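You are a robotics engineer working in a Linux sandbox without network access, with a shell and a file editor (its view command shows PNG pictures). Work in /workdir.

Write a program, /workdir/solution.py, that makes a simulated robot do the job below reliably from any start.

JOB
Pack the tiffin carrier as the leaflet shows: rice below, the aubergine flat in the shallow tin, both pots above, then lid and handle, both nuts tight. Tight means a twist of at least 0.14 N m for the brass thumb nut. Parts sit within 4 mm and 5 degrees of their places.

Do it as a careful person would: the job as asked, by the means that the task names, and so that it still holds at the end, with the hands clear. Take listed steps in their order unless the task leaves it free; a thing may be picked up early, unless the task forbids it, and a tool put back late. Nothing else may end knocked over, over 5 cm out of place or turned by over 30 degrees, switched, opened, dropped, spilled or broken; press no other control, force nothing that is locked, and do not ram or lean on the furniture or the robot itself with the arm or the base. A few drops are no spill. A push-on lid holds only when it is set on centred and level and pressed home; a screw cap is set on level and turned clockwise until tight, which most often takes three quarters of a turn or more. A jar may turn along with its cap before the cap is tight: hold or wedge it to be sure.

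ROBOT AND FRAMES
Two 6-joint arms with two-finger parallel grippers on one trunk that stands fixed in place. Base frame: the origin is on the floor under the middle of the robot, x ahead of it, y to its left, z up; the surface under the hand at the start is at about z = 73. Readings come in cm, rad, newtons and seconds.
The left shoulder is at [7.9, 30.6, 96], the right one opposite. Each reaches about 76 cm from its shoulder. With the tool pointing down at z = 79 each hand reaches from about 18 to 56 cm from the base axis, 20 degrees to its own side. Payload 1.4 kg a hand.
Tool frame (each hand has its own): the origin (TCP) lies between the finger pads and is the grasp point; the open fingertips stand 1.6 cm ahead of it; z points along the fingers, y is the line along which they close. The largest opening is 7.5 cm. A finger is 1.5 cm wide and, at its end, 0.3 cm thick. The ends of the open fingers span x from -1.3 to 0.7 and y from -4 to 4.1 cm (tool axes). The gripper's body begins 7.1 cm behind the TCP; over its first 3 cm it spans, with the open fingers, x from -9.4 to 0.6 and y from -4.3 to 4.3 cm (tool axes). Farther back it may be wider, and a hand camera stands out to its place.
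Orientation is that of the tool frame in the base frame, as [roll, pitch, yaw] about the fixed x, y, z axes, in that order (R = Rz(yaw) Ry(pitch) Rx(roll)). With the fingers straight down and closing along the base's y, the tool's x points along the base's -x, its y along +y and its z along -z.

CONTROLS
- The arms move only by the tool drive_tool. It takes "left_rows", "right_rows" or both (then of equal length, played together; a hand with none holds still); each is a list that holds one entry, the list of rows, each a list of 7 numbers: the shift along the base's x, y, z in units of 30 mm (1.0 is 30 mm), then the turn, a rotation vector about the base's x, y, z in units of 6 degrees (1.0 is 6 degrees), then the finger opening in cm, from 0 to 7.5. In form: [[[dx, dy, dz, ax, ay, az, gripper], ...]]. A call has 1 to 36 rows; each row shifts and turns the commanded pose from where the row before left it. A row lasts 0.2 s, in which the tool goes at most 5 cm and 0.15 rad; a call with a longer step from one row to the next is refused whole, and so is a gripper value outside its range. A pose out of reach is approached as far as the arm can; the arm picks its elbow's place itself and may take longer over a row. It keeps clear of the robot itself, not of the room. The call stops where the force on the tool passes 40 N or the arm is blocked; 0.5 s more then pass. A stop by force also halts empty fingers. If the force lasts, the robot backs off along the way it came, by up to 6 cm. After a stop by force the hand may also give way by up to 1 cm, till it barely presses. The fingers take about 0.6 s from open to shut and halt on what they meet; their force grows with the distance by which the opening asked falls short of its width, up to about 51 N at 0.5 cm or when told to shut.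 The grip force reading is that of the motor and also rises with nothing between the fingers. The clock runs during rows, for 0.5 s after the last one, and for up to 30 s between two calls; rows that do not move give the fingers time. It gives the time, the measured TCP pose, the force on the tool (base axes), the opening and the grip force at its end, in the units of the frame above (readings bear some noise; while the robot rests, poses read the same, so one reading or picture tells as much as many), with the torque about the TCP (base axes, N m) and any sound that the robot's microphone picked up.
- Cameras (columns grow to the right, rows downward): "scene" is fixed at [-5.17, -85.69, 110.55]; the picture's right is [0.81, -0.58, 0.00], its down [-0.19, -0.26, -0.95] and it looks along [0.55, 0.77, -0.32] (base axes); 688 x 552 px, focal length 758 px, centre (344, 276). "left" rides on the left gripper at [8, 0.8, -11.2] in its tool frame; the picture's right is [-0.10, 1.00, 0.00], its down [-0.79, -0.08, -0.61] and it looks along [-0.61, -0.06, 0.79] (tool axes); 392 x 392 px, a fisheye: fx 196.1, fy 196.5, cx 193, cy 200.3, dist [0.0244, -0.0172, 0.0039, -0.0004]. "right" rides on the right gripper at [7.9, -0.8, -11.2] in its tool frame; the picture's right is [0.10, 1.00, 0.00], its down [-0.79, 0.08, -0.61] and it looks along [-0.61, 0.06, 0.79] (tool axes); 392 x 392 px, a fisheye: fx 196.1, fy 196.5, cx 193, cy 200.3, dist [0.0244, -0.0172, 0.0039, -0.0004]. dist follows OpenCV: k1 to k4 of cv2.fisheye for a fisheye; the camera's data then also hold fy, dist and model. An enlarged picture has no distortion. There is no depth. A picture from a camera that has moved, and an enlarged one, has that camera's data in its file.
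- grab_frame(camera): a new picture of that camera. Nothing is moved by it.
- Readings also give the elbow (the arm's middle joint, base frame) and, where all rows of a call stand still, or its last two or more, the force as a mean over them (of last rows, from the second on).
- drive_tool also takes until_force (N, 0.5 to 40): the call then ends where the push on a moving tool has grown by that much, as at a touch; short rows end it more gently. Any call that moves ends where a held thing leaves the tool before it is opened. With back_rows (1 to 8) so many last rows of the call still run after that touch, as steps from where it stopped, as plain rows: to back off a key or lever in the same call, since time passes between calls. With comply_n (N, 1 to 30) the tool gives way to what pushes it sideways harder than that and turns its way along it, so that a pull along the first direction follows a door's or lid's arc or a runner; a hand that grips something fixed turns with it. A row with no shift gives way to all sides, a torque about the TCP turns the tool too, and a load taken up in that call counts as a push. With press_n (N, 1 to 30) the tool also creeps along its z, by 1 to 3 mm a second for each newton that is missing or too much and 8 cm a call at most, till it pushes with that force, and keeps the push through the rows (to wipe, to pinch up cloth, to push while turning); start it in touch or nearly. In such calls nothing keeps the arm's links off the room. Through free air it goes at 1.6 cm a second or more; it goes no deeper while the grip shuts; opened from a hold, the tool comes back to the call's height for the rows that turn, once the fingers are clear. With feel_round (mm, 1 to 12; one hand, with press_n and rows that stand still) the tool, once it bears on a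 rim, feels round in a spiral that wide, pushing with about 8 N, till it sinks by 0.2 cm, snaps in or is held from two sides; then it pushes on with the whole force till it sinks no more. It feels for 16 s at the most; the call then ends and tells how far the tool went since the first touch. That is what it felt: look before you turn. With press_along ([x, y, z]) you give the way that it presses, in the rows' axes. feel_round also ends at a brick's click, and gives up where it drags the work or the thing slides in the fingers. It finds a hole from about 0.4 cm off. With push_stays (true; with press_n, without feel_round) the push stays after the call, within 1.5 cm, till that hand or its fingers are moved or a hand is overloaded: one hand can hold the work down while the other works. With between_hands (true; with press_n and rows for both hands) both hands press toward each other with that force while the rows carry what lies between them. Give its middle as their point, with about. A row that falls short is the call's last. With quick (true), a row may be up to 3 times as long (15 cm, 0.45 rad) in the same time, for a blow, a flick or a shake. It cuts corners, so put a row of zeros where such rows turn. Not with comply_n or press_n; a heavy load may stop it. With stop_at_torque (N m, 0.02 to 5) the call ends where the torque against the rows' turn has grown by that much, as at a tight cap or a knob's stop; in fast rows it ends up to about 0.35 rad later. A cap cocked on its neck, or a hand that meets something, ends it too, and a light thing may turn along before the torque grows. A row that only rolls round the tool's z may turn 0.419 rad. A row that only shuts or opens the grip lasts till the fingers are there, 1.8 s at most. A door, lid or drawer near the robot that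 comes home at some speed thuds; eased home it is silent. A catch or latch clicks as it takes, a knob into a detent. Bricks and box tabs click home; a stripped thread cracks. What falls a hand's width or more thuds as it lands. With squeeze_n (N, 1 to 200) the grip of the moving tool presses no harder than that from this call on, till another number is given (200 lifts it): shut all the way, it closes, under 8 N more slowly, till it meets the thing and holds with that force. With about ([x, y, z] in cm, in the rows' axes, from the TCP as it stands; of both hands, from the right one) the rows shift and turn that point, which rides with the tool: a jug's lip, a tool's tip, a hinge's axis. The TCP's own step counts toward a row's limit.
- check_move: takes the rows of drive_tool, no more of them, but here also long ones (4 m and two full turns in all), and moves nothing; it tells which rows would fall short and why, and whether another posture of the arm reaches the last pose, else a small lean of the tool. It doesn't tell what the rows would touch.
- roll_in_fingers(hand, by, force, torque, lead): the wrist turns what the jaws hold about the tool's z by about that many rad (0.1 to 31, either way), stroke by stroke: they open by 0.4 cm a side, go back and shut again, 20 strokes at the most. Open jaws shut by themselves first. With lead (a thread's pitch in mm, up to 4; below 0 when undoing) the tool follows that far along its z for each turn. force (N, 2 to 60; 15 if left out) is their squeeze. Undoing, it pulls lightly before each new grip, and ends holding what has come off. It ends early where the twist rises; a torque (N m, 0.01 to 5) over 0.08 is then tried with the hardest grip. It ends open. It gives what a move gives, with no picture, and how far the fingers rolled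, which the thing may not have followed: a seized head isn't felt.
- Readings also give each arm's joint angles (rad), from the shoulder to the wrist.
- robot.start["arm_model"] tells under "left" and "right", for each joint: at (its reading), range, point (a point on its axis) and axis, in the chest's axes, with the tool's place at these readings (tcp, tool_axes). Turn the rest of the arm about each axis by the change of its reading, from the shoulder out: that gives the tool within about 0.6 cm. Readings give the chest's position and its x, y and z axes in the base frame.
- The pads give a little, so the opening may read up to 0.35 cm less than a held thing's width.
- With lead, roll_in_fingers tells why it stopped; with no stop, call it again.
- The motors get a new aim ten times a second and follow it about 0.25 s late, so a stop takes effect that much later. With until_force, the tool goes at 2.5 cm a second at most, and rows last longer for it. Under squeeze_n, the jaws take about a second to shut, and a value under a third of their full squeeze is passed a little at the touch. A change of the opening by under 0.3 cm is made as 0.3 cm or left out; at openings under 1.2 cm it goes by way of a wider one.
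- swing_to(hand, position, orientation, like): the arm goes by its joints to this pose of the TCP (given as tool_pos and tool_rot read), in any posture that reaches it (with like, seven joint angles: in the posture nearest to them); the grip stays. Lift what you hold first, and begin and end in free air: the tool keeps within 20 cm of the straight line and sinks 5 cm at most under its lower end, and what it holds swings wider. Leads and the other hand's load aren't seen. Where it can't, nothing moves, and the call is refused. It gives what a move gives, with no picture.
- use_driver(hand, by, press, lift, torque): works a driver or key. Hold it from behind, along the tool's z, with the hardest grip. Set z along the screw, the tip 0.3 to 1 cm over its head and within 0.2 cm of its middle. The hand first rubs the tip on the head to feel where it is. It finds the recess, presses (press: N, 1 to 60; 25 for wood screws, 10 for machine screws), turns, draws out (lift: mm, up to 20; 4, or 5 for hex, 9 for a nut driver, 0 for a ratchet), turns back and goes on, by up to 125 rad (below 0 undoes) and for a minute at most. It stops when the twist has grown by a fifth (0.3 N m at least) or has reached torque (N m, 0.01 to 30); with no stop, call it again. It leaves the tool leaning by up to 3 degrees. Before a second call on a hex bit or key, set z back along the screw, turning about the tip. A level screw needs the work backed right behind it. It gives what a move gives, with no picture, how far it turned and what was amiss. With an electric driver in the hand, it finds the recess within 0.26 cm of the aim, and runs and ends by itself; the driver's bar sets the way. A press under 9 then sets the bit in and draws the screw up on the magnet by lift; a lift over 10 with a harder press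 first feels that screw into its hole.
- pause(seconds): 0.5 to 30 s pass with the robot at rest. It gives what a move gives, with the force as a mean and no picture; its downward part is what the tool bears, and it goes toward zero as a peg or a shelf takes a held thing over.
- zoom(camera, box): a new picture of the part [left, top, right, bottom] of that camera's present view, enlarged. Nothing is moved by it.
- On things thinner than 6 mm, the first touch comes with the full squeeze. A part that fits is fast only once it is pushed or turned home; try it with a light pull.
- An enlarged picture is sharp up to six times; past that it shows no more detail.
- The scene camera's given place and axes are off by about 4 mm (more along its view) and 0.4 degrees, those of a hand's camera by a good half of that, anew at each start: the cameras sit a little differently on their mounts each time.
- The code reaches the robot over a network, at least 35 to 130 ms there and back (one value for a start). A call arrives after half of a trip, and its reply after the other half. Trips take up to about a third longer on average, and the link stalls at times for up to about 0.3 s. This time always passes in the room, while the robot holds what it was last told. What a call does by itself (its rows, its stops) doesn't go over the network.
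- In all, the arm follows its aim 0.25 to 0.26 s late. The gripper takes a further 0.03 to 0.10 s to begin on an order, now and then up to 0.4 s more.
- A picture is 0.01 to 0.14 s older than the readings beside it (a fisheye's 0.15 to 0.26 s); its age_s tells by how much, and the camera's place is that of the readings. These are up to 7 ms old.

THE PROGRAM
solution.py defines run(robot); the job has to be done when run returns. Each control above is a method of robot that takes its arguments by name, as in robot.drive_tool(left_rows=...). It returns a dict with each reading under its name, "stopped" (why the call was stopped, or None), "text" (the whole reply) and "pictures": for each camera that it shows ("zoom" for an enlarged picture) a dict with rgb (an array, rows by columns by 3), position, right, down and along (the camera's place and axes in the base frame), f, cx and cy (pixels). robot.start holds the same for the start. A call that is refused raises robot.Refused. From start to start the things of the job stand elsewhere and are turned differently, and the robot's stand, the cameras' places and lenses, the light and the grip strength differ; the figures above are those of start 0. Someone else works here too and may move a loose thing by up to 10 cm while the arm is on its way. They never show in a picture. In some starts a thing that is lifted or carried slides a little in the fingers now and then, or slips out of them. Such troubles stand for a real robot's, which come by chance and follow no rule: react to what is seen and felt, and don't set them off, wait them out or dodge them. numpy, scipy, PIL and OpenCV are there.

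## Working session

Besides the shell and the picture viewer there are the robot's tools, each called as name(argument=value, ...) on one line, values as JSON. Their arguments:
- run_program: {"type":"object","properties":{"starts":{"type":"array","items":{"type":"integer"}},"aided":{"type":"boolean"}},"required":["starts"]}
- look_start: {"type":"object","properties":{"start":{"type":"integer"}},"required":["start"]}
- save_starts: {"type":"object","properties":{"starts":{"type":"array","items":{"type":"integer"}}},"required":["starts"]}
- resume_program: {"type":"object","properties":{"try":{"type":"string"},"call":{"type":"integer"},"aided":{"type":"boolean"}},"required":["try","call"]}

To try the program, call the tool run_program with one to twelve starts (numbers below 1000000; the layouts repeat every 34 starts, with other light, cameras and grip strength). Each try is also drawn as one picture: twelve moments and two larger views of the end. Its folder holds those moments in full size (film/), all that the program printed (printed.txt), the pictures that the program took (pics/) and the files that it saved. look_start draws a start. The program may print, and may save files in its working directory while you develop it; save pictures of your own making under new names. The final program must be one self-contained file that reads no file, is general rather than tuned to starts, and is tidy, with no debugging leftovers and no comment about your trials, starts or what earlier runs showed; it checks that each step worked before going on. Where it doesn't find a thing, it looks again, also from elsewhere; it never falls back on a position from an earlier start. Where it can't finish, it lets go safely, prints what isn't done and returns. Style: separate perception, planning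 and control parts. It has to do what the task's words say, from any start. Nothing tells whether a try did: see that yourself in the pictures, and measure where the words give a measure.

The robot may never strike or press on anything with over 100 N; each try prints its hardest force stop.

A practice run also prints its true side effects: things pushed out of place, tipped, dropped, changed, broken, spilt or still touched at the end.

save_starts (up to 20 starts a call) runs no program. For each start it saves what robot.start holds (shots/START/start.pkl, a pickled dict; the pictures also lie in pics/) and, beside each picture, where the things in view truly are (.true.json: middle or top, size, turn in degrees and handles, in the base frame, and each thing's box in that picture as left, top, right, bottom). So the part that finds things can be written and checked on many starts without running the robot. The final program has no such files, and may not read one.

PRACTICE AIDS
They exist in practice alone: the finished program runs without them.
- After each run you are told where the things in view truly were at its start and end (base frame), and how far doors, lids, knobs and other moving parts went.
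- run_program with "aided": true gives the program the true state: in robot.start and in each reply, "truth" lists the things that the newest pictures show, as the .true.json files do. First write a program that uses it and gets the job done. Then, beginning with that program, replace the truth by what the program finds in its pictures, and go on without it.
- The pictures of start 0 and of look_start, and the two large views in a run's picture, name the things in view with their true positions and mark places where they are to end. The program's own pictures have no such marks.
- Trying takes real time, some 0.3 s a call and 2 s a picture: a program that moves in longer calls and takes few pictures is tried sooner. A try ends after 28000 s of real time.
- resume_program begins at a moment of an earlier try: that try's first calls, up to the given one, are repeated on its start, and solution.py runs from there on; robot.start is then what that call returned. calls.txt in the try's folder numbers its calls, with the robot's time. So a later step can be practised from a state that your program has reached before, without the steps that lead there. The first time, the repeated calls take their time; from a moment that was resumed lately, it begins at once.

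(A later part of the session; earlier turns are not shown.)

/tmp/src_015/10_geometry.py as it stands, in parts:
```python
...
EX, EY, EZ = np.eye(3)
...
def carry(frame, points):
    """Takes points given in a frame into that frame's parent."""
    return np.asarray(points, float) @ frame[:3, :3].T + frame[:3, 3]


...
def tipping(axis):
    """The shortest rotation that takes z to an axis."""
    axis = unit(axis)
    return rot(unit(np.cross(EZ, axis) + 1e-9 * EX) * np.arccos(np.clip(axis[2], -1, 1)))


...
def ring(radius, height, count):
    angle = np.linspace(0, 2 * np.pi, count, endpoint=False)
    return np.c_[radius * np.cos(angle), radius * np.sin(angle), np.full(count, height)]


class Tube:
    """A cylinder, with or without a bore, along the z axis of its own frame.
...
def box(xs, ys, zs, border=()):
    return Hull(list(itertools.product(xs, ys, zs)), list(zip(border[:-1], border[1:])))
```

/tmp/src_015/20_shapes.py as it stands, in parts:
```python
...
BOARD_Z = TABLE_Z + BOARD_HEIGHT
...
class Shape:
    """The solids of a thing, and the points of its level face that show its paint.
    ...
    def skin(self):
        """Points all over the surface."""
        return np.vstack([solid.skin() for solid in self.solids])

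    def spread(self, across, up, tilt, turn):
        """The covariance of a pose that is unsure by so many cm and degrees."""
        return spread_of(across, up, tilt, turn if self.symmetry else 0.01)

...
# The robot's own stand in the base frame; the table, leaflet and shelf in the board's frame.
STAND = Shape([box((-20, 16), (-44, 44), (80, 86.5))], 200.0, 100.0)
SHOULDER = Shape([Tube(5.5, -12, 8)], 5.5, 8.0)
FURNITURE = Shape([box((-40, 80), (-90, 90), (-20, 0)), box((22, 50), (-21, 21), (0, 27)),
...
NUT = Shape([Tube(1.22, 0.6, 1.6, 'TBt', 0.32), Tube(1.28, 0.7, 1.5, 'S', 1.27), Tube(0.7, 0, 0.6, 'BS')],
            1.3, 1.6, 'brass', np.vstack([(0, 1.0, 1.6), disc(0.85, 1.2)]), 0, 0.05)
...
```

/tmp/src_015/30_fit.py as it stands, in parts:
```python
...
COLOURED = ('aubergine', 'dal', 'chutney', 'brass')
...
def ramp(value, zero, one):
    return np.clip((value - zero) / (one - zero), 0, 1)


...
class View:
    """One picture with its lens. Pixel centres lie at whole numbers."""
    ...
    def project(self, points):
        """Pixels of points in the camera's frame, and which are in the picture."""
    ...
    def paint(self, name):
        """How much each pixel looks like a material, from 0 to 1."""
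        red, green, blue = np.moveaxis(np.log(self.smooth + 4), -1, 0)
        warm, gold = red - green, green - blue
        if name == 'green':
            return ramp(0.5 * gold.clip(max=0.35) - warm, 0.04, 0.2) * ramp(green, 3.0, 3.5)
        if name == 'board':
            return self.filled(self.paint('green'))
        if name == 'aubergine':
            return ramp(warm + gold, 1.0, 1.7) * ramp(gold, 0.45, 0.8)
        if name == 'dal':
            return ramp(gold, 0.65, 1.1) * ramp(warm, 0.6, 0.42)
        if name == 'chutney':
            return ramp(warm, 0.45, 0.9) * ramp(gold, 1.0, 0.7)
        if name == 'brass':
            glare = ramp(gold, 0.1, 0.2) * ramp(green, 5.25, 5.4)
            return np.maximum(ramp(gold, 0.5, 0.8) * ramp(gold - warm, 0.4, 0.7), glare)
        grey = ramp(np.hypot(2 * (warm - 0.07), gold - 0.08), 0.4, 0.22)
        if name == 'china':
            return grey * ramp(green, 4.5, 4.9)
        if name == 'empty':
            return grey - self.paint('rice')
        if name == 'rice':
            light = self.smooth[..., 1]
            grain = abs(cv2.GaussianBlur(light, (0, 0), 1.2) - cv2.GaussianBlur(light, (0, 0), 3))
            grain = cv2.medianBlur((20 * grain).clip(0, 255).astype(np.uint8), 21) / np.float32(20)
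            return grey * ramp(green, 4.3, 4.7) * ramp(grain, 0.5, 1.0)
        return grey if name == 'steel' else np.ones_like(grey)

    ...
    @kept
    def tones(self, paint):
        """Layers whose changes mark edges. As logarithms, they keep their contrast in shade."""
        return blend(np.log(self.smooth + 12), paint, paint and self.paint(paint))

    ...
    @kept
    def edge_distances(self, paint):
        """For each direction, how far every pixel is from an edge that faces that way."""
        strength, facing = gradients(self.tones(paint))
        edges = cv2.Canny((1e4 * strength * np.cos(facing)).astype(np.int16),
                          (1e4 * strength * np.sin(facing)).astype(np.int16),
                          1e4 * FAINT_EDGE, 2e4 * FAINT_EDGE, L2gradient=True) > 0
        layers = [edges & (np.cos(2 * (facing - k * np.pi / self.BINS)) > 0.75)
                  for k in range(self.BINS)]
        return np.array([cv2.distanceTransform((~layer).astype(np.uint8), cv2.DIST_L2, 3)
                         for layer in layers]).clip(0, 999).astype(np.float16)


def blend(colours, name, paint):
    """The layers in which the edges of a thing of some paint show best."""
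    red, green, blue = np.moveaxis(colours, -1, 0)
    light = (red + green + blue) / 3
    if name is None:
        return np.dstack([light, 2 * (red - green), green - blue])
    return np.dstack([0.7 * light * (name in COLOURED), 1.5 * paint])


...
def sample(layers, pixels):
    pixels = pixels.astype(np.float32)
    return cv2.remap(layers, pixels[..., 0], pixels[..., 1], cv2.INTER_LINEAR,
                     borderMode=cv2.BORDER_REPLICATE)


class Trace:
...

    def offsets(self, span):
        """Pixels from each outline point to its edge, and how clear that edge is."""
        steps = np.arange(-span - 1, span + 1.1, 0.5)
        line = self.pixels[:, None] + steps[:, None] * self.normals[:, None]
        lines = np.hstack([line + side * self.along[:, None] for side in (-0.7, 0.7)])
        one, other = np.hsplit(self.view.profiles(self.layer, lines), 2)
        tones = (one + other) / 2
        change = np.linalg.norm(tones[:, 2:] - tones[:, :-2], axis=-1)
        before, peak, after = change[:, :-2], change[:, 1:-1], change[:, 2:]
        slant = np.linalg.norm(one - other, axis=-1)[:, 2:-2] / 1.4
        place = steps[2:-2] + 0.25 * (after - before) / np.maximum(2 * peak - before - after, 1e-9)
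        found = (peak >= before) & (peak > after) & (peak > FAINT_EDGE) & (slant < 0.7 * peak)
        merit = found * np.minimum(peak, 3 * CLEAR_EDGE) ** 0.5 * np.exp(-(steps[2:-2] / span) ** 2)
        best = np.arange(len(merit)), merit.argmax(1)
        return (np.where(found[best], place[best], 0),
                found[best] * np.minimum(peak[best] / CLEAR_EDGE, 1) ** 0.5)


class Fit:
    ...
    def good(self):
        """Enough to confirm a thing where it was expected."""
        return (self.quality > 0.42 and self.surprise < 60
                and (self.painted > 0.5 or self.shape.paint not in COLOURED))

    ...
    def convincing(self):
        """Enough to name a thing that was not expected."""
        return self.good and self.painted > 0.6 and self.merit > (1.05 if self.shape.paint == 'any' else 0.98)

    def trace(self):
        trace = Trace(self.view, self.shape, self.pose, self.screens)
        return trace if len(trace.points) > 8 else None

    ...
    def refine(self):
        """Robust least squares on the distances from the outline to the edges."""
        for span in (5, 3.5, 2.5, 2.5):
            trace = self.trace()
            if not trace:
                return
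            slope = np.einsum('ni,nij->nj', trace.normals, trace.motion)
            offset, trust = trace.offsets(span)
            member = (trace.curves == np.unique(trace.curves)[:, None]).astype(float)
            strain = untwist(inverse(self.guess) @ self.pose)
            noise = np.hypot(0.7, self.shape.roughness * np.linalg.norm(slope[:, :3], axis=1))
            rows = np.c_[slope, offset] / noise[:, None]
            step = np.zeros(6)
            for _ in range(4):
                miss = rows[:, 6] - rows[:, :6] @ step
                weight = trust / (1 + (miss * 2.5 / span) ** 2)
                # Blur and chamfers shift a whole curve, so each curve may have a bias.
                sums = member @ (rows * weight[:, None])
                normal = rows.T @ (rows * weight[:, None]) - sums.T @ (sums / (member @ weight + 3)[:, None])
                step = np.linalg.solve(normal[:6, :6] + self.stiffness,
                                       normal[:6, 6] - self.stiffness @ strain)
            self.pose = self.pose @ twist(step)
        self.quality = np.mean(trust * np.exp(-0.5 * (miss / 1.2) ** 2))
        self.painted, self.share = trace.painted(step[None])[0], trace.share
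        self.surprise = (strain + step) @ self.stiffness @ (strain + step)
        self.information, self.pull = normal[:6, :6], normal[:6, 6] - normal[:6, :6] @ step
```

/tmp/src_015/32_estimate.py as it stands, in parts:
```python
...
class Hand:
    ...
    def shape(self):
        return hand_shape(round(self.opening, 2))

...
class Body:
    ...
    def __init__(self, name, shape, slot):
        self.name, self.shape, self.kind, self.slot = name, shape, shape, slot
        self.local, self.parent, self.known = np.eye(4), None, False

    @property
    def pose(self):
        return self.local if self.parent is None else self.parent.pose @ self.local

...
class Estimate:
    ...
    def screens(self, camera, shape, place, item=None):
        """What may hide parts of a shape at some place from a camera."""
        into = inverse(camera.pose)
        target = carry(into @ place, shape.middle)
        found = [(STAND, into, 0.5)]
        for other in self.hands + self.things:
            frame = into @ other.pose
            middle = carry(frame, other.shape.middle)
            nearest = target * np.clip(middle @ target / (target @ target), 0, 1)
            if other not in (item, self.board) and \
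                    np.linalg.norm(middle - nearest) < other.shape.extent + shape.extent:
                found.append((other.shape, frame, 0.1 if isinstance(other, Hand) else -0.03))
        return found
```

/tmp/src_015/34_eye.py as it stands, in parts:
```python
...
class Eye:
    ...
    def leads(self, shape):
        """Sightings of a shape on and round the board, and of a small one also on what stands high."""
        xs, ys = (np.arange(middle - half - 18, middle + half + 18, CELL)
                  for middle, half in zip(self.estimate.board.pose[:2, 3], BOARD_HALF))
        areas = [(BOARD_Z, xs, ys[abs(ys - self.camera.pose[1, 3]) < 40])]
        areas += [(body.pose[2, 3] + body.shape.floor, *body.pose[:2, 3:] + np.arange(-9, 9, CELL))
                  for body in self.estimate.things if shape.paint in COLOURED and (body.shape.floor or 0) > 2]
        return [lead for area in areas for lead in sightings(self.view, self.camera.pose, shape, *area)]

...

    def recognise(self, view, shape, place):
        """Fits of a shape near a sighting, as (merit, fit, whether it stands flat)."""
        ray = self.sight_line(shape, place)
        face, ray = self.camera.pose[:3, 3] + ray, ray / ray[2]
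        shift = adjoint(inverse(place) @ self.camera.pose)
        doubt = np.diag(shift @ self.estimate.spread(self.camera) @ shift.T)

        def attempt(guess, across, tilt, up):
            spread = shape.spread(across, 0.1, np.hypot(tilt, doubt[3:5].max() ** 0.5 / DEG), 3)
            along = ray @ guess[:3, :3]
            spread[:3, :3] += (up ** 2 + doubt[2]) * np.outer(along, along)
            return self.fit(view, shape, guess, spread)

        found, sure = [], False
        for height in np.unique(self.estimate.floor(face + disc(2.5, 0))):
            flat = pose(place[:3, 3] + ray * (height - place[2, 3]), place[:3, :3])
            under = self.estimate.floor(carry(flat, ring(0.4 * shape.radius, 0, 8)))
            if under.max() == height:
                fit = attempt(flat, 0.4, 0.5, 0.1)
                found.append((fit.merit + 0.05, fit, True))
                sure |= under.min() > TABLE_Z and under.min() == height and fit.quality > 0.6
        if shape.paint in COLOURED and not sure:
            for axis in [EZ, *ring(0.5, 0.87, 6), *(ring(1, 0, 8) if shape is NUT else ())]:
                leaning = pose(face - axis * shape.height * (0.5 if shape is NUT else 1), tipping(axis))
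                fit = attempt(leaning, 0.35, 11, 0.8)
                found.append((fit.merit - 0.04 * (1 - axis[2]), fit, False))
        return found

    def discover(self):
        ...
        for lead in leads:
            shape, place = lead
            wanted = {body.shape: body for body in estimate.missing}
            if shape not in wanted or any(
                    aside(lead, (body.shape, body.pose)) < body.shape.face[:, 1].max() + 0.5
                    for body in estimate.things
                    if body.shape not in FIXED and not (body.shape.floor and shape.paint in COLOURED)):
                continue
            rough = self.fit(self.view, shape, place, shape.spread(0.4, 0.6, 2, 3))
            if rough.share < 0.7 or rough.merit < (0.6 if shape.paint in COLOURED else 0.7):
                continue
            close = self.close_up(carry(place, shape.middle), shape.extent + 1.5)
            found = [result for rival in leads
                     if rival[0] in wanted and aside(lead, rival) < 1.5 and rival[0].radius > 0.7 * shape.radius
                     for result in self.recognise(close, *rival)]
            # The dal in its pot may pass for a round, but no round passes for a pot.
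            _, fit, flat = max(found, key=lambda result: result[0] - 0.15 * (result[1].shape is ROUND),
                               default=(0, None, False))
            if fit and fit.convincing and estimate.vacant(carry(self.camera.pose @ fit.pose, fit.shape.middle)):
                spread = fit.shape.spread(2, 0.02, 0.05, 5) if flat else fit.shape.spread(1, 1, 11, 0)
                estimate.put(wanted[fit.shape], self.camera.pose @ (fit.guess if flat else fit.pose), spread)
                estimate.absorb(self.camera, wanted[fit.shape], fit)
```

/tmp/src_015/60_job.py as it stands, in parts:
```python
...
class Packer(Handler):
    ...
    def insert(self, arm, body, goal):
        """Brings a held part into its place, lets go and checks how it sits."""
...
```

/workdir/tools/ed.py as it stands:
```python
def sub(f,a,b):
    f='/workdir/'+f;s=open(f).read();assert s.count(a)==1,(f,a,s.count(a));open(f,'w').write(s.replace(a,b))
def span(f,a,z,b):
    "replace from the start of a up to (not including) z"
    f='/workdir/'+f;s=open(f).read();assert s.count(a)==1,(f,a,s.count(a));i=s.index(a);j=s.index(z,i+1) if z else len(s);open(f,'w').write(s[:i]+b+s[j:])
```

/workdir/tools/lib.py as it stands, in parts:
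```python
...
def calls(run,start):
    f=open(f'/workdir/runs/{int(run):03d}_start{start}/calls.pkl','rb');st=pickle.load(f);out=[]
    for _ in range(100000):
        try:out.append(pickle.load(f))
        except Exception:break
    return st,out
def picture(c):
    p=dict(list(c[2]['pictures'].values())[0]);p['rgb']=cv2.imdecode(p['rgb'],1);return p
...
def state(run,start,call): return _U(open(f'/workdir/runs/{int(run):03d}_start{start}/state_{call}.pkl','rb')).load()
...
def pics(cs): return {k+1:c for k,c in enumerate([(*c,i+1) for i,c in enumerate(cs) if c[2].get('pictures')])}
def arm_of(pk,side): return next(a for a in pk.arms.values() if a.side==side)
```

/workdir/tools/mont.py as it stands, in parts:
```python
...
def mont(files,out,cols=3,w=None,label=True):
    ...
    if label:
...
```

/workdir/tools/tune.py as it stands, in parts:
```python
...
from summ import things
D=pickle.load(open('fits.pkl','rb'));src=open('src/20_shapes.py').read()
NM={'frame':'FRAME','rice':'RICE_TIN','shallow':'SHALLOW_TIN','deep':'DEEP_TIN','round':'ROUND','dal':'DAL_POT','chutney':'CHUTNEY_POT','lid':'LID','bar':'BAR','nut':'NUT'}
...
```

```bash
cd /workdir; for s in 34 35 37 48 49 51 64; do echo "== $s"; P=1 tools/lg 15 $s 0 130 | tr ';' '\n' | grep -E '\?|discover|missing' | sed -E 's/^ *//; s/ err\[[^]]*\]//' | awk '{printf "%s; ",$0}' | cut -c1-1100; echo; done
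```

```text
== 34
p8 ?roun 88v86p100 ?dal! 52s13v63p32 ?chut! 61v61p2 ; p9 ?roun 79v100p100 ?dal! 34s15v100p47 ?chut! 44v100p3 ; p10 ?roun 87v100p100 ?dal 44s15v33p53 ?chut! 53v67p4 ; p11 ?lid 45s10v100p97 ?fram! 39v73p97 ?shal 76v100p78 ?rice 43s32v100p31 ?deep! 38s12v100p75 ; p12 ?rice 80v100p89 ?lid! 40s19v100p100 ?deep 75v100p11 ?fram! 23v74p92 ; p13 ?lid! 38v100p99 ?fram 82v74p99 ?deep! 27v100p93 ; p14 ?bar 77v100p75 ; [c24 p15] discover left frame [46.5 -7. 82.8] t0 T0; p15 ?lid! 21v100p100 ; p18 ?dal 80v100p100 ?chut! 68v100p0 ; p19 ?lid 92v100p100 ?deep! 17v95p56 ; p20 ?chut 71v100p99 ; [c32 p21] discover right deep [52.4 -26.5 76.6] t0 T0; p21 ?deep 76v100p95 ; [c34 p22] discover right | missing ['nut', 'nut']; [c38 p24] discover left | missing ['nut', 'nut']; [c41 p26] discover left | missing ['nut', 'nut']; p26 ?nut! 13v100p0 ; [c46 p29] discover right nut [25.6 -35.4 75.] t0 T0 | missing ['nut']; p29 ?nut 90v100p81 ; [c48 p30] discover right | missing ['nut']; [c53 p33] discover left nut [25.1 -23.5 75.] t0 T0 | missing []; p33 ?nut 61s9v100p81 ; 

== 35
p8 ?roun 83v100p100 ?dal! 57v100p18 ?chut! 60v100p1 ; p9 ?roun 85v100p100 ?dal! 29s26v100p87 ?chut! 44v100p0 ; p10 ?fram 78s17v100p97 ?lid! 34v100p100 ?shal! 41s14v100p96 ?rice! 34v100p3 ?deep! 27v100p89 ; p11 ?lid! 27s14v100p100 ?rice 67s10v86p97 ?deep 63s11v84p17 ?shal! 30s18v91p30 ; p12 ?bar! 23s13v95p100 ; p13 ?bar! 33s11v97p100 ; p14 ?bar! 24s17v89p92 ; p15 ?bar! 15v66p100 ; p16 ?bar! 26v79p100 ; p17 ?lid! 15v98p97 ; p18 ?lid! 10v89p100 ; [c28 p19] discover left frame [57.8 9.8 82.8] t0 T0; p19 ?lid! 27v94p85 ; p22 ?chut 65v100p99 ?dal! 72v100p0 ?roun! 66v100p2 ; p23 ?roun 52v100p100 ?dal 82v100p100 ; p24 ?lid 64s27v100p100 ?shal! 25v100p100 ?rice! 14v100p35 ?deep! 20s13v100p81 ; p25 ?nut 71v100p85 ?roun!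 33s16v93p35 ; p26 ?deep 82s30v100p93 ?rice 75s29v100p5 ?shal! 35s17v100p94 ?bar! 19v100p92 ; p27 ?bar 68s20v100p100 ; [c39 p28] discover right deep [62.5 -12.5 76.6] t0 T0; [c39 p28] discover right | missing ['platter', 'shallow', 'round', 'nut']; p28 ?rice! 16v83p36 ; [c44 p31] discover left | missing ['platter', 'shallow', 'round', 'nut']; p31 ?nut! 49v79p0 ?nut! 50v79p0 ; p3

== 37
p8 ?roun 84v100p100 ?dal! 51v71p20 ?chut! 48v73p3 ; p9 ?roun 87v100p100 ?dal! 44v72p32 ?chut! 58s28v55p5 ; p10 ?lid! 35v100p100 ?fram 81v71p100 ?shal! 29v100p99 ?deep! 26s18v100p93 ?rice! 24s14v100p7 ; p11 ?lid 43v100p100 ?shal 77v100p97 ?rice! 40s21v100p18 ?deep! 41s26v100p90 ; p12 ?lid! 24v100p100 ?rice 75v88p97 ?deep 73v88p4 ; p13 ?bar! 37v91p100 ; p14 ?bar! 12v99p40 ; p15 ?bar! 16s12v94p51 ; p16 ?bar 45v77p100 ; p17 ?bar! 13v100p100 ?lid! 16v100p100 ; p18 ?lid! 17v100p100 ; p19 ?lid! 17v100p100 ; [c29 p20] discover left frame [50.9 10.3 82.8] t0 T0; p20 ?bar! 15v100p100 ?lid! 16v100p100 ; p23 ?dal 75v100p100 ?roun 62v100p100 ?chut! 71v100p0 ; p24 ?lid 87v100p100 ?deep! 19v94p61 ; p25 ?nut 79v100p88 ; p26 ?nut 83v100p91 ?roun! 40v100p28 ; p27 ?deep 81v100p82 ?bar! 29v100p93 ; p28 ?bar! 12s19v89p82 ; p29 ?bar! 41s16v90p100 ; p30 ?bar 77v100p75 ; [c42 p31] discover right deep [57. -7.3 76.6] t0 T0; p31 ?chut 48v74p51 ; [c46 p33] discover left | missing ['round', 'chutney']; p35 ?roun 85v86p100 ?chut! 62s28v47p0 ; [c50 p36] discover left round [31.1 51.4 75.3] t12 T11 | missing ['chu

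== 48
p8 ?roun 91v100p100 ?dal! 37v100p34 ?chut! 38s14v100p1 ; p9 ?roun 91v100p100 ?dal! 46s10v85p26 ?chut! 40s14v94p1 ; p10 ?lid! 32v100p88 ?fram 45s10v85p88 ?shal 69v100p72 ?rice 44v98p31 ?deep 45s17v98p74 ; p11 ?fram 81v100p100 ?lid! 18v100p97 ?rice! 27v100p31 ?deep! 28v100p67 ; p12 ?rice 81v100p100 ?lid! 41v100p100 ?deep 79v100p0 ; p13 ?bar 78v100p83 ; [c23 p14] discover left frame [41.6 7.4 82.8] t0 T0; p14 ?lid! 32s12v78p100 ; p17 ?roun 69v100p100 ?dal 66v100p100 ?chut! 62v100p0 ; p18 ?lid 90v100p100 ?deep! 11v91p60 ; p19 ?nut 81v100p99 ?roun! 28v100p39 ; p20 ?nut 82v100p93 ; p21 ?deep 83v97p90 ; [c33 p22] discover right deep [46.6 -9.1 76.6] t0 T0; p22 ?chut! 38v85p0 ?roun! 56v56p0 ; [c38 p25] discover left | missing ['round', 'chutney']; p25 ?roun! 76v100p0 ?chut! 70s9v100p0 ; [c40 p26] discover left | missing ['round', 'chutney']; [c42 p27] discover left | missing ['round', 'chutney']; [c46 p29] discover right | missing ['round', 'chutney']; [c48 p30] discover right | missing ['round', 'chutney']; [c52 p32] discover left | missing ['round', 'chutney']; [c56 p34] discover right | m

== 49
p8 ?roun 80s14v100p100 ?dal! 27v78p66 ?chut! 42v79p1 ; p9 ?rice 81v100p100 ?lid 49s19v100p100 ?deep 75v100p0 ?fram! 27s21v75p100 ?shal! 31s12v100p1 ; p10 ?roun 83v100p99 ?dal! 41s16v67p16 ?chut! 44v74p0 ; p11 ?roun 86v100p100 ?dal! 42v72p28 ?nut 50v100p100 ?chut! 48v80p1 ; p12 ?lid! 29v100p100 ?fram 87v78p100 ?shal! 35v100p69 ?deep! 29s16v100p64 ; p13 ?bar! 15s17v74p73 ; p14 ?lid! 16v100p100 ; p15 ?bar! 32v94p100 ; p16 ?bar! 36v80p100 ; [c26 p17] discover left frame [53.1 16.4 82.8] t0 T0; p17 ?lid! 24v93p100 ; p20 ?chut 74v100p100 ?dal! 79v100p0 ; p21 ?dal 81v100p100 ; p22 ?lid 89v100p100 ?shal! 22v100p88 ?deep! 16v96p60 ; p23 ?deep 83v100p94 ?shal! 39s17v100p97 ; p24 ?bar! 27v72p83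 ; p25 ?bar! 39v91p100 ; p26 ?bar! 20v85p100 ; [c38 p27] discover right deep [57.3 -6.5 76.6] t0 T0; p27 ?bar! 12s29v67p50 ; p30 ?bar 63v100p100 ; [c44 p31] discover left bar [38.2 15.5 76.7] t0 T0; nut [33. -18.6 75.] t0 T0 | missing ['shallow', 'nut']; p31 ?nut 64s11v100p85 ; [c46 p32] discover left | missing ['shallow', 'nut']; [c48 p33] discover left | missing ['shallow', 'nut']; [c53 p36] discover ri

== 51
p8 ?roun 89v100p100 ?dal! 59v66p24 ?chut! 51v70p2 ; p9 ?lid! 39v100p100 ?fram 43v76p100 ?shal 73v94p91 ?rice! 39s17v89p19 ?deep 43s21v89p82 ; p10 ?fram 82v100p97 ?lid! 28v100p100 ?rice! 23v100p10 ?deep! 26s13v100p82 ; p11 ?roun 85v100p100 ?dal! 45v72p22 ?chut! 67s9v67p3 ; p12 ?rice 86v100p100 ?lid 47s28v100p100 ?deep 81v100p0 ; p13 ?bar 74v100p83 ; p14 ?nut 55v92p100 ?roun 88v88p100 ?dal! 41s19v64p73 ; p15 ?lid! 23v91p93 ; [c25 p16] discover left frame [47. 4. 82.8] t0 T0; p16 ?lid! 19v100p100 ; p19 ?lid! 38v100p98 ?deep 75s11v89p90 ; p20 ?nut 75v100p86 ; p21 ?nut 60v100p97 ; p22 ?lid 89v78p100 ; [c34 p23] discover right deep [53.2 -16.5 76.6] t0 T0; p23 ?chut 75v100p99 ?dal! 71v100p0 ; [c38 p25] discover left | missing ['dal']; [c40 p26] discover left | missing ['dal']; [c42 p27] discover left | missing ['dal']; [c46 p29] discover right | missing ['dal']; [c48 p30] discover right | missing ['dal']; [c52 p32] discover left | missing ['dal']; [c56 p34] discover right | missing ['dal']; [c60 p36] discover left | missing ['dal']; [c64 p38] discover right | missing ['dal']; [c68 p40] dis

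== 64
p8 ?roun 90v100p100 ?dal! 29v100p50 ?chut! 28v94p1 ; p9 ?lid! 34v100p85 ?shal 67s14v99p75 ?fram 44v85p83 ?rice 45s9v95p17 ?deep 42s12v95p78 ; p10 ?fram 85v100p99 ?lid! 17v100p97 ?deep! 27v100p81 ?rice! 25v100p24 ; p11 ?rice 85v97p100 ?lid 45s10v100p100 ?deep 81v97p0 ; p12 ?bar! 25v88p100 ; p13 ?lid! 26v100p89 ; [c23 p14] discover left frame [41.3 5.5 82.8] t0 T0; p14 ?lid! 10v88p96 ; p17 ?roun 76v100p100 ?dal 78v100p100 ?chut! 63v100p0 ; p18 ?chut 68v100p100 ?roun! 73v100p4 ; p19 ?lid 83v100p100 ?deep! 11v94p54 ; p20 ?deep 80s13v80p92 ; p21 ?nut 87v100p90 ; [c33 p22] discover right deep [51.9 -23.3 76.6] t0 T0; p22 ?bar 84v100p67 ; [c38 p25] discover left | missing ['round', 'round', 'nut']; p25 ?roun! 69v100p0 ; p27 ?roun 81v90p92 ; [c42 p28] discover left round [18.6 37. 75.] t0 T9 | missing ['round', 'nut']; p28 ?roun! 57v75p0 ; [c44 p29] discover left | missing ['round', 'nut']; [c49 p32] discover right nut [24.2 -32.1 74.9] t0 T0 | missing ['round']; p32 ?nut 79v100p91 ; p34 ?chut! 69v100p25 ?roun! 77v100p0 ; [c53 p35] discover right | missing ['round', 'chutney']; [c53 p35] dis
```

```bash
cd /workdir/tools; V=37:357 python3 bench.py 15 round | cut -c1-150 | head -40
```

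```text
 p173 boar 91 plat 79 roun 77 
[c361 p174] confirm round [52. 47. 75.6] t0 err[ 1.1 -0.2 0. ] T0
 p174 roun 89 
 p175 boar 91 plat 75 roun 74 
[c364 p176] confirm round [52. 46.9 75.6] t0 err[ 1.1 -0.3 0. ] T0
 p176 roun 86 
 p177 boar 89 fram 57 roun 72 lid 65 chut! 34v100p22 
 p178 fram 72 roun 76 
[c375 p179] obs round rel [ 0.04 -2.5 18.81] ax[-1.6 -4.2] TRUE [ 0.31 -2.52 18.96] t0
 p179 fram 71 roun! 72v77p0 
 p180 boar 80 fram 52 roun 60 lid 59 chut! 46v99p0 
 p181 fram! 40s12v11p100 ~roun 70v95p92 
[c381 p182] obs round rel [-0.14 -4.07 8.07] ax[ -0.4 -10. ] TRUE [ 0.05 -2.84 9.47] t4
 p182 fram 58s12 roun! 48s12v88p22 
 p183 boar 77 fram 53 roun 60 lid 48 chut! 45v75p0 
 p184 fram 43 roun 63 
[c387 p185] obs round rel [-0.05 -2.91 8.66] ax[-0. 0.3] TRUE [ 0.15 -1.43 9.95] t14
 p185 fram 57s15 roun! 30v99p33 
{} 1 steps 3 obs; xy [1.24 1.44 1.48 1.49] |z| [1.29 1.38 1.39 1.4 ] zmean -1.29 tilt [ 6.01 12.16 13.7 ]
   [('37:357', [1.5, 1.4, 13.7])]
```

```bash
cd /workdir/tools; cat > _a.py <<'E'
from lib import *
ims=[]
def lay(v):
    r,g,b=np.moveaxis(np.log(v.smooth+8),-1,0);w,o=r-g-.07,g-b-.08
    n=np.sqrt(w*w+o*o+.25**2)
    return (np.dstack([.5-(w+o)/n/3,.5+o/n/2,.5+w/n/2])*255).clip(0,255).astype('u1')
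for s,call,ks in ((37,357,(179,181,182,184)),(34,283,())):
    pk=state(15,s,call);st,cs=calls(15,s);ps=pics(cs)
    if not ks:ks=[k for k,c in ps.items() if c[3]>call and c[0]=='zoom'][:6];ks=[ks[0],ks[5]]
    for k in ks:
        v=View(picture(ps[k]),arm_of(pk,ps[k][1]['camera']).eye.gains)
        ims.append([cv2.resize(cv2.imread(f'/workdir/runs/015_start{s}/dbg/{k:03d}.jpg'),(392,392)),cv2.cvtColor((v.paint('aubergine')*255).astype('u1'),cv2.COLOR_GRAY2BGR),lay(v)])
mont([i[j] for j in range(3) for i in ims],'/workdir/pics/m.jpg',6,300)
E
python3 _a.py
```

```text
(no output)
```

View /workdir/pics/m.jpg

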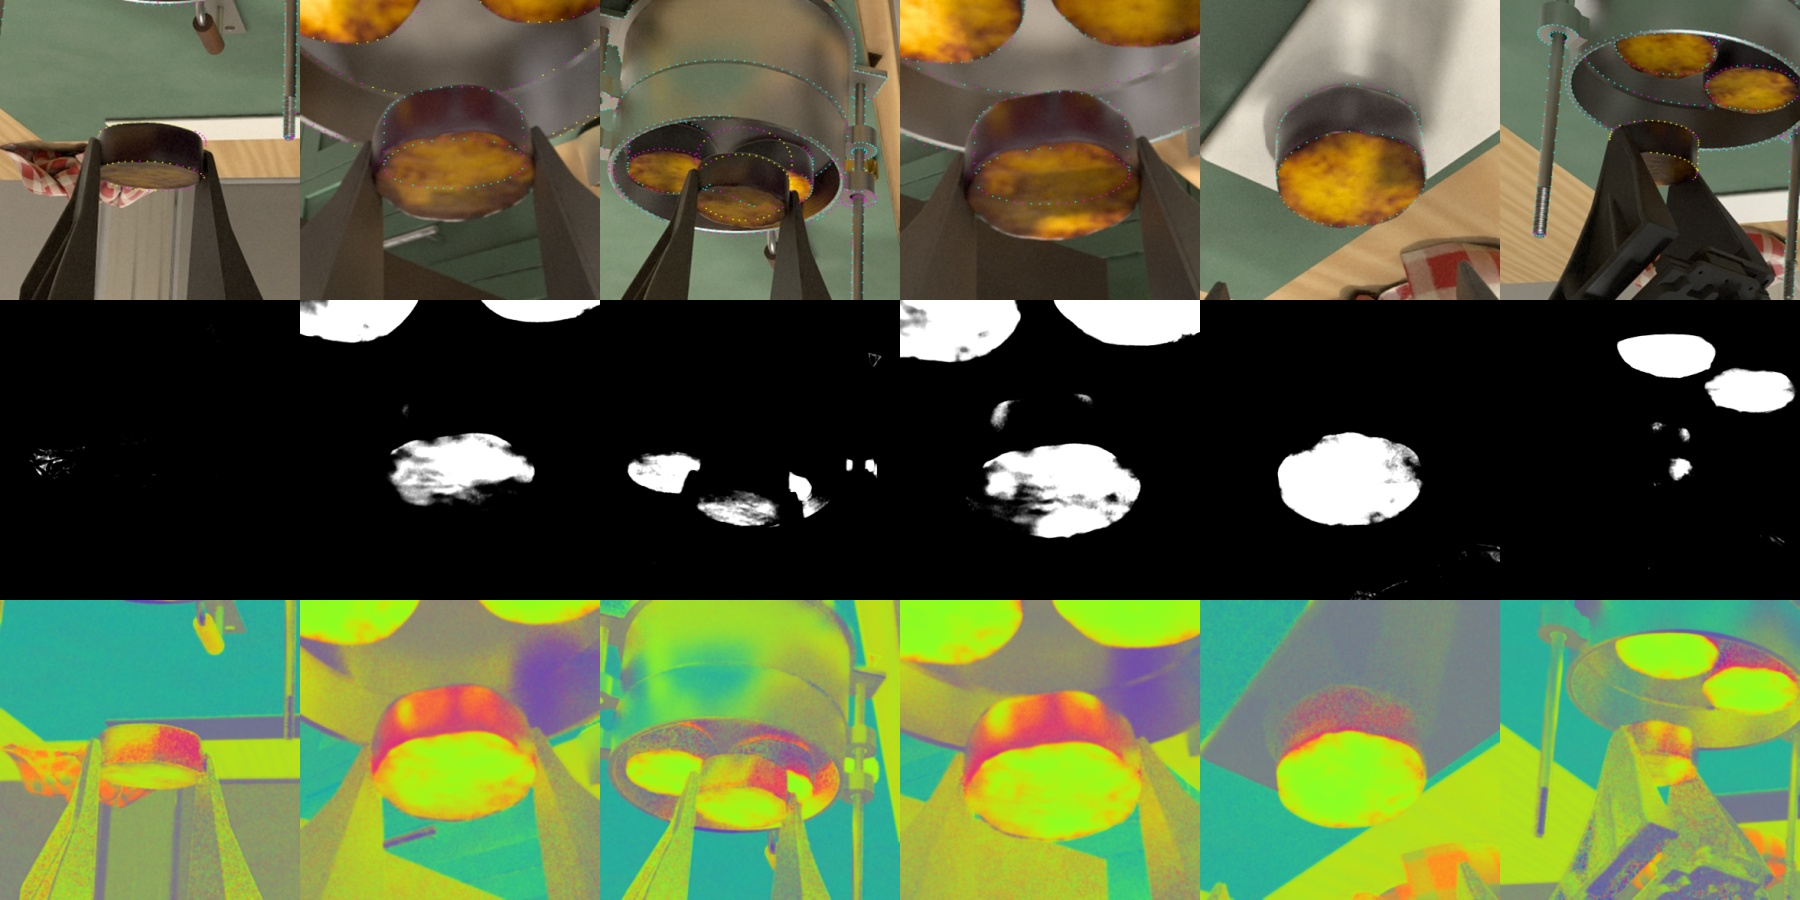

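```bash
cd /workdir; python3 - <<'E'
import sys;sys.path.insert(0,'tools')
from ed import *
f='src/30_fit.py'
span(f,'''    @kept
    def tones(''','''    @kept
    def edge_distances''','''    @kept
    def tints(self, paint):
        """Layers of colour that light and shade leave alone, in which a thing of some paint stands out."""
        if paint == 'board':
            return 1.5 * self.paint(paint)
        red, green, blue = np.moveaxis(np.log(self.smooth + P.get('dark',8)), -1, 0)
        tint = np.dstack([P.get('ww',1)*(red - green - 0.07), green - blue - 0.08])
        tint /= np.sqrt((tint ** 2).sum(-1, keepdims=True) + P.get('eps',.25) ** 2)
        return np.dstack([P.get('tint',1.0) * tint, P.get('paint',0.0) * self.paint(paint)])

    @kept
    def tones(self, paint):
        """Layers whose changes mark edges. As logarithms, they keep their contrast in shade."""
        return blend(np.log(self.smooth + 12), paint, paint and self.tints(paint))

    def profiles(self, paint, lines):
        """The tones along lines of pixels, each against the mean of its line."""
        colours = sample(self.smooth, lines) + 12
        return blend(colours / colours.mean(1, keepdims=True), paint,
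                     paint and sample(self.tints(paint), lines))

''')
sub(f,"def blend(colours, name, paint):","def blend(colours, name, tints):")
sub(f,"np.dstack([0.7 * light * (name in COLOURED), 1.5 * paint])","np.dstack([P.get('light',0.7) * light * (name in COLOURED), tints])")
sub(f,"return ramp(warm + gold, 1.0, 1.7) * ramp(gold, 0.45, 0.8)","return ramp(warm + gold, P.get('a0',1.0), P.get('a1',1.7)) * ramp(gold, 0.45*P.get('a0',1), 0.47*P.get('a1',1.7))")
sub(f,"""                and (self.painted > 0.5 or self.shape.paint not in COLOURED))""","""                and (self.painted > 0.5 or self.quality > P.get('gq',0.62) or self.shape.paint not in COLOURED))""")
E
cd tools; for o in "tint=0 paint=1.5" "tint=1" "tint=1.5 eps=.5" "tint=1.5 eps=.5 a0=.6 a1=1.3" "tint=1.5 eps=.5 a0=.6 a1=1.3 light=.4"; do python3 bench.py 15 round $o; done
```

```text
{'tint': 0.0, 'paint': 1.5} 26 steps 71 obs; xy [0.1  0.19 0.25 0.38] |z| [0.05 0.1  0.19 0.28] zmean 0.04 tilt [ 0.55  1.82 21.8 ]
   [('37:357', [0.4, 0.2, 21.8]), ('40:1711', 0, 'SETBACK the fingers missed the aubergine')]
{'tint': 1.0} 26 steps 71 obs; xy [0.09 0.18 0.23 0.45] |z| [0.04 0.1  0.15 0.37] zmean 0.03 tilt [ 0.5   1.75 21.73]
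   [('37:357', [0.2, 0.2, 21.7]), ('40:1711', 0, 'SETBACK the fingers missed the aubergine'), ('62:266', [0.4, 0.4, 4.0])]
{'tint': 1.5, 'eps': 0.5} 26 steps 71 obs; xy [0.09 0.17 0.22 0.42] |z| [0.04 0.08 0.11 0.37] zmean 0.04 tilt [ 0.61  1.46 21.6 ]
   [('37:357', [0.2, 0.1, 21.6]), ('40:1711', 0, 'SETBACK the fingers missed the aubergine'), ('62:266', [0.4, 0.4, 3.5])]
{'tint': 1.5, 'eps': 0.5, 'a0': 0.6, 'a1': 1.3} 26 steps 71 obs; xy [0.09 0.16 0.19 0.26] |z| [0.04 0.08 0.1  0.12] zmean 0.03 tilt [ 0.55  1.56 21.28]
   [('37:357', [0.3, 0.1, 21.3]), ('40:1711', 0, 'SETBACK the fingers missed the aubergine')]
{'tint': 1.5, 'eps': 0.5, 'a0': 0.6, 'a1': 1.3, 'light': 0.4} 26 steps 71 obs; xy [0.1  0.17 0.3  0.44] |z| [0.04 0.09 0.18 0.42] zmean 0.02 tilt [ 0.5   1.79 21.24]
   [('37:357', [0.3, 0.1, 21.2]), ('40:1711', 0, 'SETBACK the fingers missed the aubergine'), ('62:266', [0.4, 0.4, 4.6])]
```

```bash
cd /workdir/tools; V=37:357 python3 bench.py 15 round tint=1.5 eps=.5 a0=.6 a1=1.3| cut -c1-150 | tail -14; python3 - <<'E'
from ed import *
sub('src/30_fit.py',"return ramp(warm, 0.45, 0.9) * ramp(gold, 1.0, 0.7)","return ramp(warm - 0.7 * gold, 0.12, 0.32) * ramp(gold, 1.1, 0.8)")
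E
for k in dal,chutney nut; do for o in "tint=0 paint=1.5" "tint=1.5 eps=.5" "tint=1 eps=.5 paint=.8"; do python3 bench.py 15 $k $o; done; done
```

```text
 p183 boar 77 fram 53 roun 67 lid 50 chut! 55v75p0 
 p184 fram 44 roun 82 
[c387 p185] obs round rel [ 0.02 -1.61 9.91] ax[ 1.8 13.9] TRUE [ 0.12 -1.63 9.98] t14
 p185 fram 54s14 roun 73 
 p186 boar 83 fram 54 roun 67 lid 56 chut! 59v57p0 
 p187 fram 47 roun 79 
[c397 p188] obs round rel [ 0.1 -1.65 8.06] ax[ 1.8 14. ] TRUE [ 0.18 -1.72 8.08] t14
 p188 fram 60 roun 80 
 p189 boar 90 fram 49 lid 60 roun 65 chut! 52v100p6 
 p190 fram 62 roun 70 
[c409 p191] obs round rel [-0.25 -1.76 7.05] ax[ 4.4 13. ] TRUE [-0.05 -1.59 6.97] t35
 p191 fram 56 roun 55 
{'tint': 1.5, 'eps': 0.5, 'a0': 0.6, 'a1': 1.3} 1 steps 5 obs; xy [0.19 0.25 0.26 0.26] |z| [0.04 0.08 0.08 0.08] zmean -0.01 tilt [ 0.43 13.05 21.28]
   [('37:357', [0.3, 0.1, 21.3])]
{'tint': 0.0, 'paint': 1.5} 11 steps 27 obs; xy [0.07 0.13 0.17 0.18] |z| [0.09 0.14 0.16 0.18] zmean 0.09 tilt [0.45 1.16 1.8 ]
   [('52:440', 0, 'SETBACK the chutney pot is not where it ')]
{'tint': 1.5, 'eps': 0.5} 11 steps 27 obs; xy [0.07 0.12 0.22 0.26] |z| [0.09 0.13 0.15 0.17] zmean 0.09 tilt [0.51 1.17 1.8 ]
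   [('52:440', 0, 'SETBACK the chutney pot is not where it ')]
{'tint': 1.0, 'eps': 0.5, 'paint': 0.8} 11 steps 27 obs; xy [0.07 0.12 0.16 0.18] |z| [0.09 0.14 0.15 0.19] zmean 0.09 tilt [0.5  1.11 1.22]
   [('52:440', 0, 'SETBACK the chutney pot is not where it ')]
{'tint': 0.0, 'paint': 1.5} 9 steps 30 obs; xy [0.1  0.25 0.33 0.33] |z| [0.11 0.18 0.23 0.25] zmean -0.11 tilt [0.96 2.97 3.31]
   [('52:612', 0, 'SETBACK the nut is not where it was')]
{'tint': 1.5, 'eps': 0.5} 9 steps 30 obs; xy [0.13 0.31 0.33 0.35] |z| [0.11 0.19 0.39 0.57] zmean -0.11 tilt [0.81 2.26 3.1 ]
   [('34:723', [0.2, 0.6, 1.6]), ('49:588', [0.4, 0.4, 2.0]), ('52:612', 0, 'SETBACK the nut is not where it was')]
{'tint': 1.0, 'eps': 0.5, 'paint': 0.8} 9 steps 30 obs; xy [0.09 0.27 0.32 0.33] |z| [0.1  0.14 0.15 0.16] zmean -0.10 tilt [1.1  3.14 3.51]
   [('52:612', 0, 'SETBACK the nut is not where it was')]
```

```bash
cd /workdir; R=runs/015_start; python3 tools/mont.py pics/m.jpg 4 330 ${R}48/dbg/022.jpg ${R}48/dbg/025.jpg ${R}64/dbg/025.jpg ${R}64/dbg/028.jpg ${R}64/dbg/034.jpg ${R}35/dbg/031.jpg ${R}49/dbg/007.jpg ${R}51/dbg/018.jpg
```

```text
(no output)
```

View /workdir/pics/m.jpg

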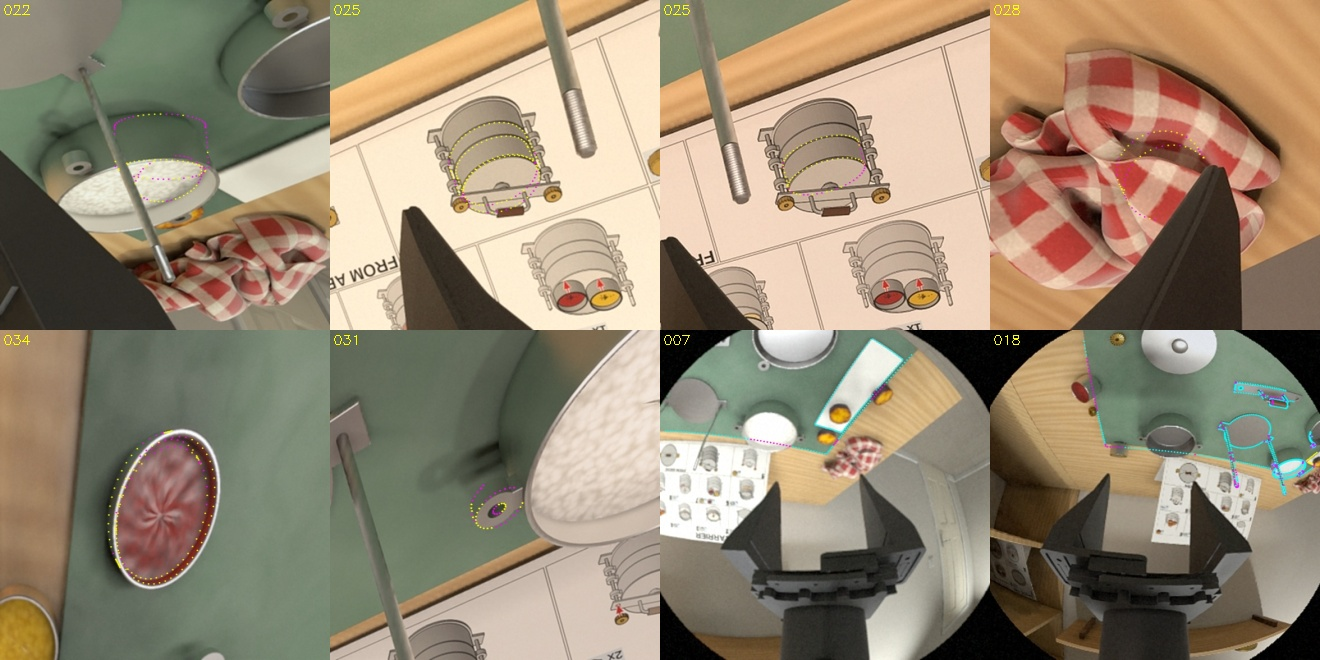

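```bash
cd /workdir; python3 - <<'E'
import sys;sys.path.insert(0,'tools')
from ed import *
f='src/30_fit.py'
span(f,"        red, green, blue = np.moveaxis(np.log(self.smooth + P.get('dark',8))","    @kept\n    def tones",'''        red, green, blue = np.moveaxis(np.log(self.smooth + 8), -1, 0)
        tint = np.dstack([red - green - 0.07, green - blue - 0.08])
        return np.dstack([1.3 * tint / np.sqrt((tint ** 2).sum(-1, keepdims=True) + 0.25),
                          (0.3 if paint == 'aubergine' else 0.8) * self.paint(paint)])

''')
sub(f,"P.get('light',0.7)","0.7")
sub(f,"return ramp(warm + gold, P.get('a0',1.0), P.get('a1',1.7)) * ramp(gold, 0.45*P.get('a0',1), 0.47*P.get('a1',1.7))","return ramp(warm + gold, 0.75, 1.4) * ramp(gold, 0.35, 0.65)")
sub(f,"P.get('gq',0.62)","0.62")
sub(f,'''        return self.good and self.painted > 0.6 and self.merit > (1.05 if self.shape.paint == 'any' else 0.98)
''','''        return (self.good and self.painted > (0.3 if self.quality > 0.8 and self.shape.paint in COLOURED else 0.6)
                and self.merit > (0.98 if self.shape.paint in COLOURED else 1.05))
''')
sub(f,'''    def offsets(self, span):''','''    def spill(self, shape):
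        """The share of the shape's surroundings that is as yellow as food."""
        border = cv2.convexHull(self.view.project(carry(self.placed, shape.skin()))[0].astype(np.float32))
        border = np.linspace(border, np.roll(border, 1, 0), 4, endpoint=False).reshape(1, -1, 2)
        return sample(self.view.paint('dal'), 1.25 * border - 0.25 * border.mean(1)).mean()

    def offsets(self, span):''')
sub(f,'''        self.surprise = (strain + step)''','''        if self.shape is NUT:  # a patch of dal is as yellow as brass, but has more of that round it
            self.quality *= ramp(trace.spill(NUT), 0.4, 0.15)
        self.surprise = (strain + step)''')
f='src/34_eye.py'
sub(f,'''        areas = [(BOARD_Z, xs, ys[''','''        areas = [(BOARD_Z, xs[xs > STAND_X + shape.radius / 2 - 3], ys[''')
sub(f,"    def recognise(self, view, shape, place):","    def recognise(self, view, shape, place, fallen):")
span(f,"        if shape.paint in COLOURED and not sure:","        return found\n\n    def discover",'''        if (shape.paint in COLOURED or fallen) and not sure:
            axes = [EZ, *(ring(0.5, 0.87, 6) if shape.paint in COLOURED else ring(0.24, 0.97, 6))]
            for axis in axes + [*ring(1, 0, 8), *[-EZ] * fallen] * (shape is NUT):
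                depth = shape.height / 2 if shape is NUT else shape.face[0, 2]
                fit = attempt(pose(face - axis * depth, tipping(axis) @ place[:3, :3]), 0.35,
                              *((11, 0.8) if shape.paint in COLOURED else (6, 1.5)))
                found.append((fit.merit - 0.04 * (1 - axis[2]), fit, False))
''')
span(f,"            rough = self.fit(","            close = self.close_up",'''            askew = shape.paint in COLOURED or wanted[shape].fallen
            rough = self.fit(self.view, shape, place, shape.spread(0.4, *((0.9, 6) if askew else (0.6, 2)), 3))
            if rough.share < 0.7 or rough.merit < (0.6 if askew else 0.7):
                continue
''')
sub(f,"self.recognise(close, *rival)]","self.recognise(close, *rival, wanted[rival[0]].fallen)]")
sub(f,"fit.shape.spread(1, 1, 11, 0)","fit.shape.spread(1, 1, 11, 5)")
sub('src/32_estimate.py',"        self.local, self.parent, self.known = np.eye(4), None, False\n","        self.local, self.parent = np.eye(4), None\n        self.known = self.fallen = False\n        self.failed_grips = []\n")
f='src/20_shapes.py'
sub(f,"STAND = Shape([box((-20, 16), (-44, 44), (80, 86.5))], 200.0, 100.0)\nSHOULDER = Shape([Tube(5.5, -12, 8)], 5.5, 8.0)","STAND_X = 17.4\nSTAND = Shape([box((-20, STAND_X), (-43.8, 43.8), (80, 85.8))], 200.0, 100.0)\nSHOULDER = Shape([Tube(4.8, -11, 10), Tube(7.5, -3, 3)], 7.5, 10.0)")
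sub('src/32_estimate.py',"found = [(STAND, into, 0.5)]","found = [(STAND, into, 0.0)]")
E
cd tools; python3 bench.py 15 round; time python3 disc.py
```

```text
{} 26 steps 71 obs; xy [0.1  0.17 0.22 0.25] |z| [0.04 0.08 0.17 0.69] zmean 0.03 tilt [ 0.49  1.38 21.49]
   [('37:357', [0.2, 0.7, 21.5]), ('40:1711', 0, 'SETBACK the fingers missed the aubergine')]
10:0 n8 syn8  MISS-nut; 10:1 n5 syn17 BAD p7 round [34.1 47.1 74.5] t19 err[-0.7  1.6 -1. ] T10 MISS-shallow; 10:12 n8 syn16  MISS-bar; 10:16 n8 syn9  MISS-nut; 10:20 n8 syn11 BAD p16 round [24.7 39.4 73.8] t0 err[-0.1  0.5 -0.7] T17 MISS-nut; 10:25 n6 syn10 BAD p27 nut [53.7  8.3 81.3] t36 err[29.1 36.2  6.3] T0; 10:26 n8 syn17  MISS-chutney MISS-nut; 10:4 n4 syn9 BAD p24 nut [ 31.1 -34.4  74.5] t25 err[ 0.8  0.1 -0.5] T0; 15:34 n8 syn13 BAD p16 nut [57.5 22.4 78. ] t41 err[32.8 46.1  3. ] T0 MISS-nut; 15:35 n8 syn15 BAD p20 round [34.4 46.6 74.8] t30 err[-0.4  1.1 -0.7] T10 BAD p30 nut [ 35.6 -23.5  76.7] t76 err[-1.2  1.3  1.7] T0 MISS-shallow; 15:37 n8 syn29  MISS-chutney; 15:40 n4 syn9; 15:42 n6 syn9 BAD p19 round [25.7 41.4 75.6] t0 err[-0.  -0.7  0. ] T14 BAD p20 nut [ 38.1 -34.6  73.8] t0 err[-1.1 -1.3 -0.5] T90 MISS-nut; 15:48 n8 syn18  MISS-shallow; 15:49 n8 syn33 BAD p28 nut [ 34.6 -25.1  74.5] t15 err[-0.2 -0.   0.5] T38 MISS-shallow MISS-deep; 15:51 n8 syn7 BAD p17 round [28.7 41.6 75.2] t26 err[ 0.8  1.4 -0.4] T0 BAD p18 nut [ 47.7 -35.9  74.8] t30 err[0.6 1.1 0.7] T41 MISS-dal; 15:52 n3 syn10 BAD p7 nut [45.3 31.3 75.6] t30 err[ 1.  73.9  0.6] T0 BAD p17 round [37.3 32.9 74.4] t29 err[ 0.4 -1.  -0.1] T17; 15:56 n5 syn6; 15:62 n8 syn14 BAD p7 round [45.5 42.4 75. ] t0 err[ 0.3  0.6 -0.4] T9 MISS-bar; 15:64 n8 syn26 BAD p15 round [18.4 37.1 75. ] t0 err[ 0.2 -0.  -0.3] T9 MISS-shallow MISS-round
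real	3m11.217s
user	6m6.862s
sys	0m1.662s
```

```bash
cd /workdir/tools; rm -f /tmp/dbg/*; i=0; for a in 10:25 15:34 15:52 15:35; do V=1 python3 disc.py $a | grep -E '\?nut [0-9]' | cut -c1-90 | while read p rest; do echo $a $p $rest; cp /tmp/dbg/${p#p}.jpg /tmp/n_${a#*:}_$p.jpg; done; done; python3 mont.py ../pics/m.jpg 6 260 /tmp/n_*.jpg; rm /tmp/n_*.jpg
```

```text
10:25 p520 ?nut 76v100p88
10:25 p525 ?nut 73v100p55
10:25 p526 ?nut 54s13v100p97
15:34 p512 ?nut 51v100p78
15:34 p514 ?nut 70v100p83
15:34 p520 ?nut 66v100p61
15:34 p521 ?nut 72v100p43
15:34 p523 ?nut 43v100p81
15:34 p525 ?nut 56s12v100p57
15:34 p526 ?nut 51v100p93
15:52 p504 ?nut 58v100p100 ?roun 72v94p100 ?dal! 49v65p19
15:52 p519 ?nut 82v100p94
15:35 p527 ?nut 75v100p83
15:35 p529 ?nut 75v100p36
15:35 p530 ?nut 57v100p93
```

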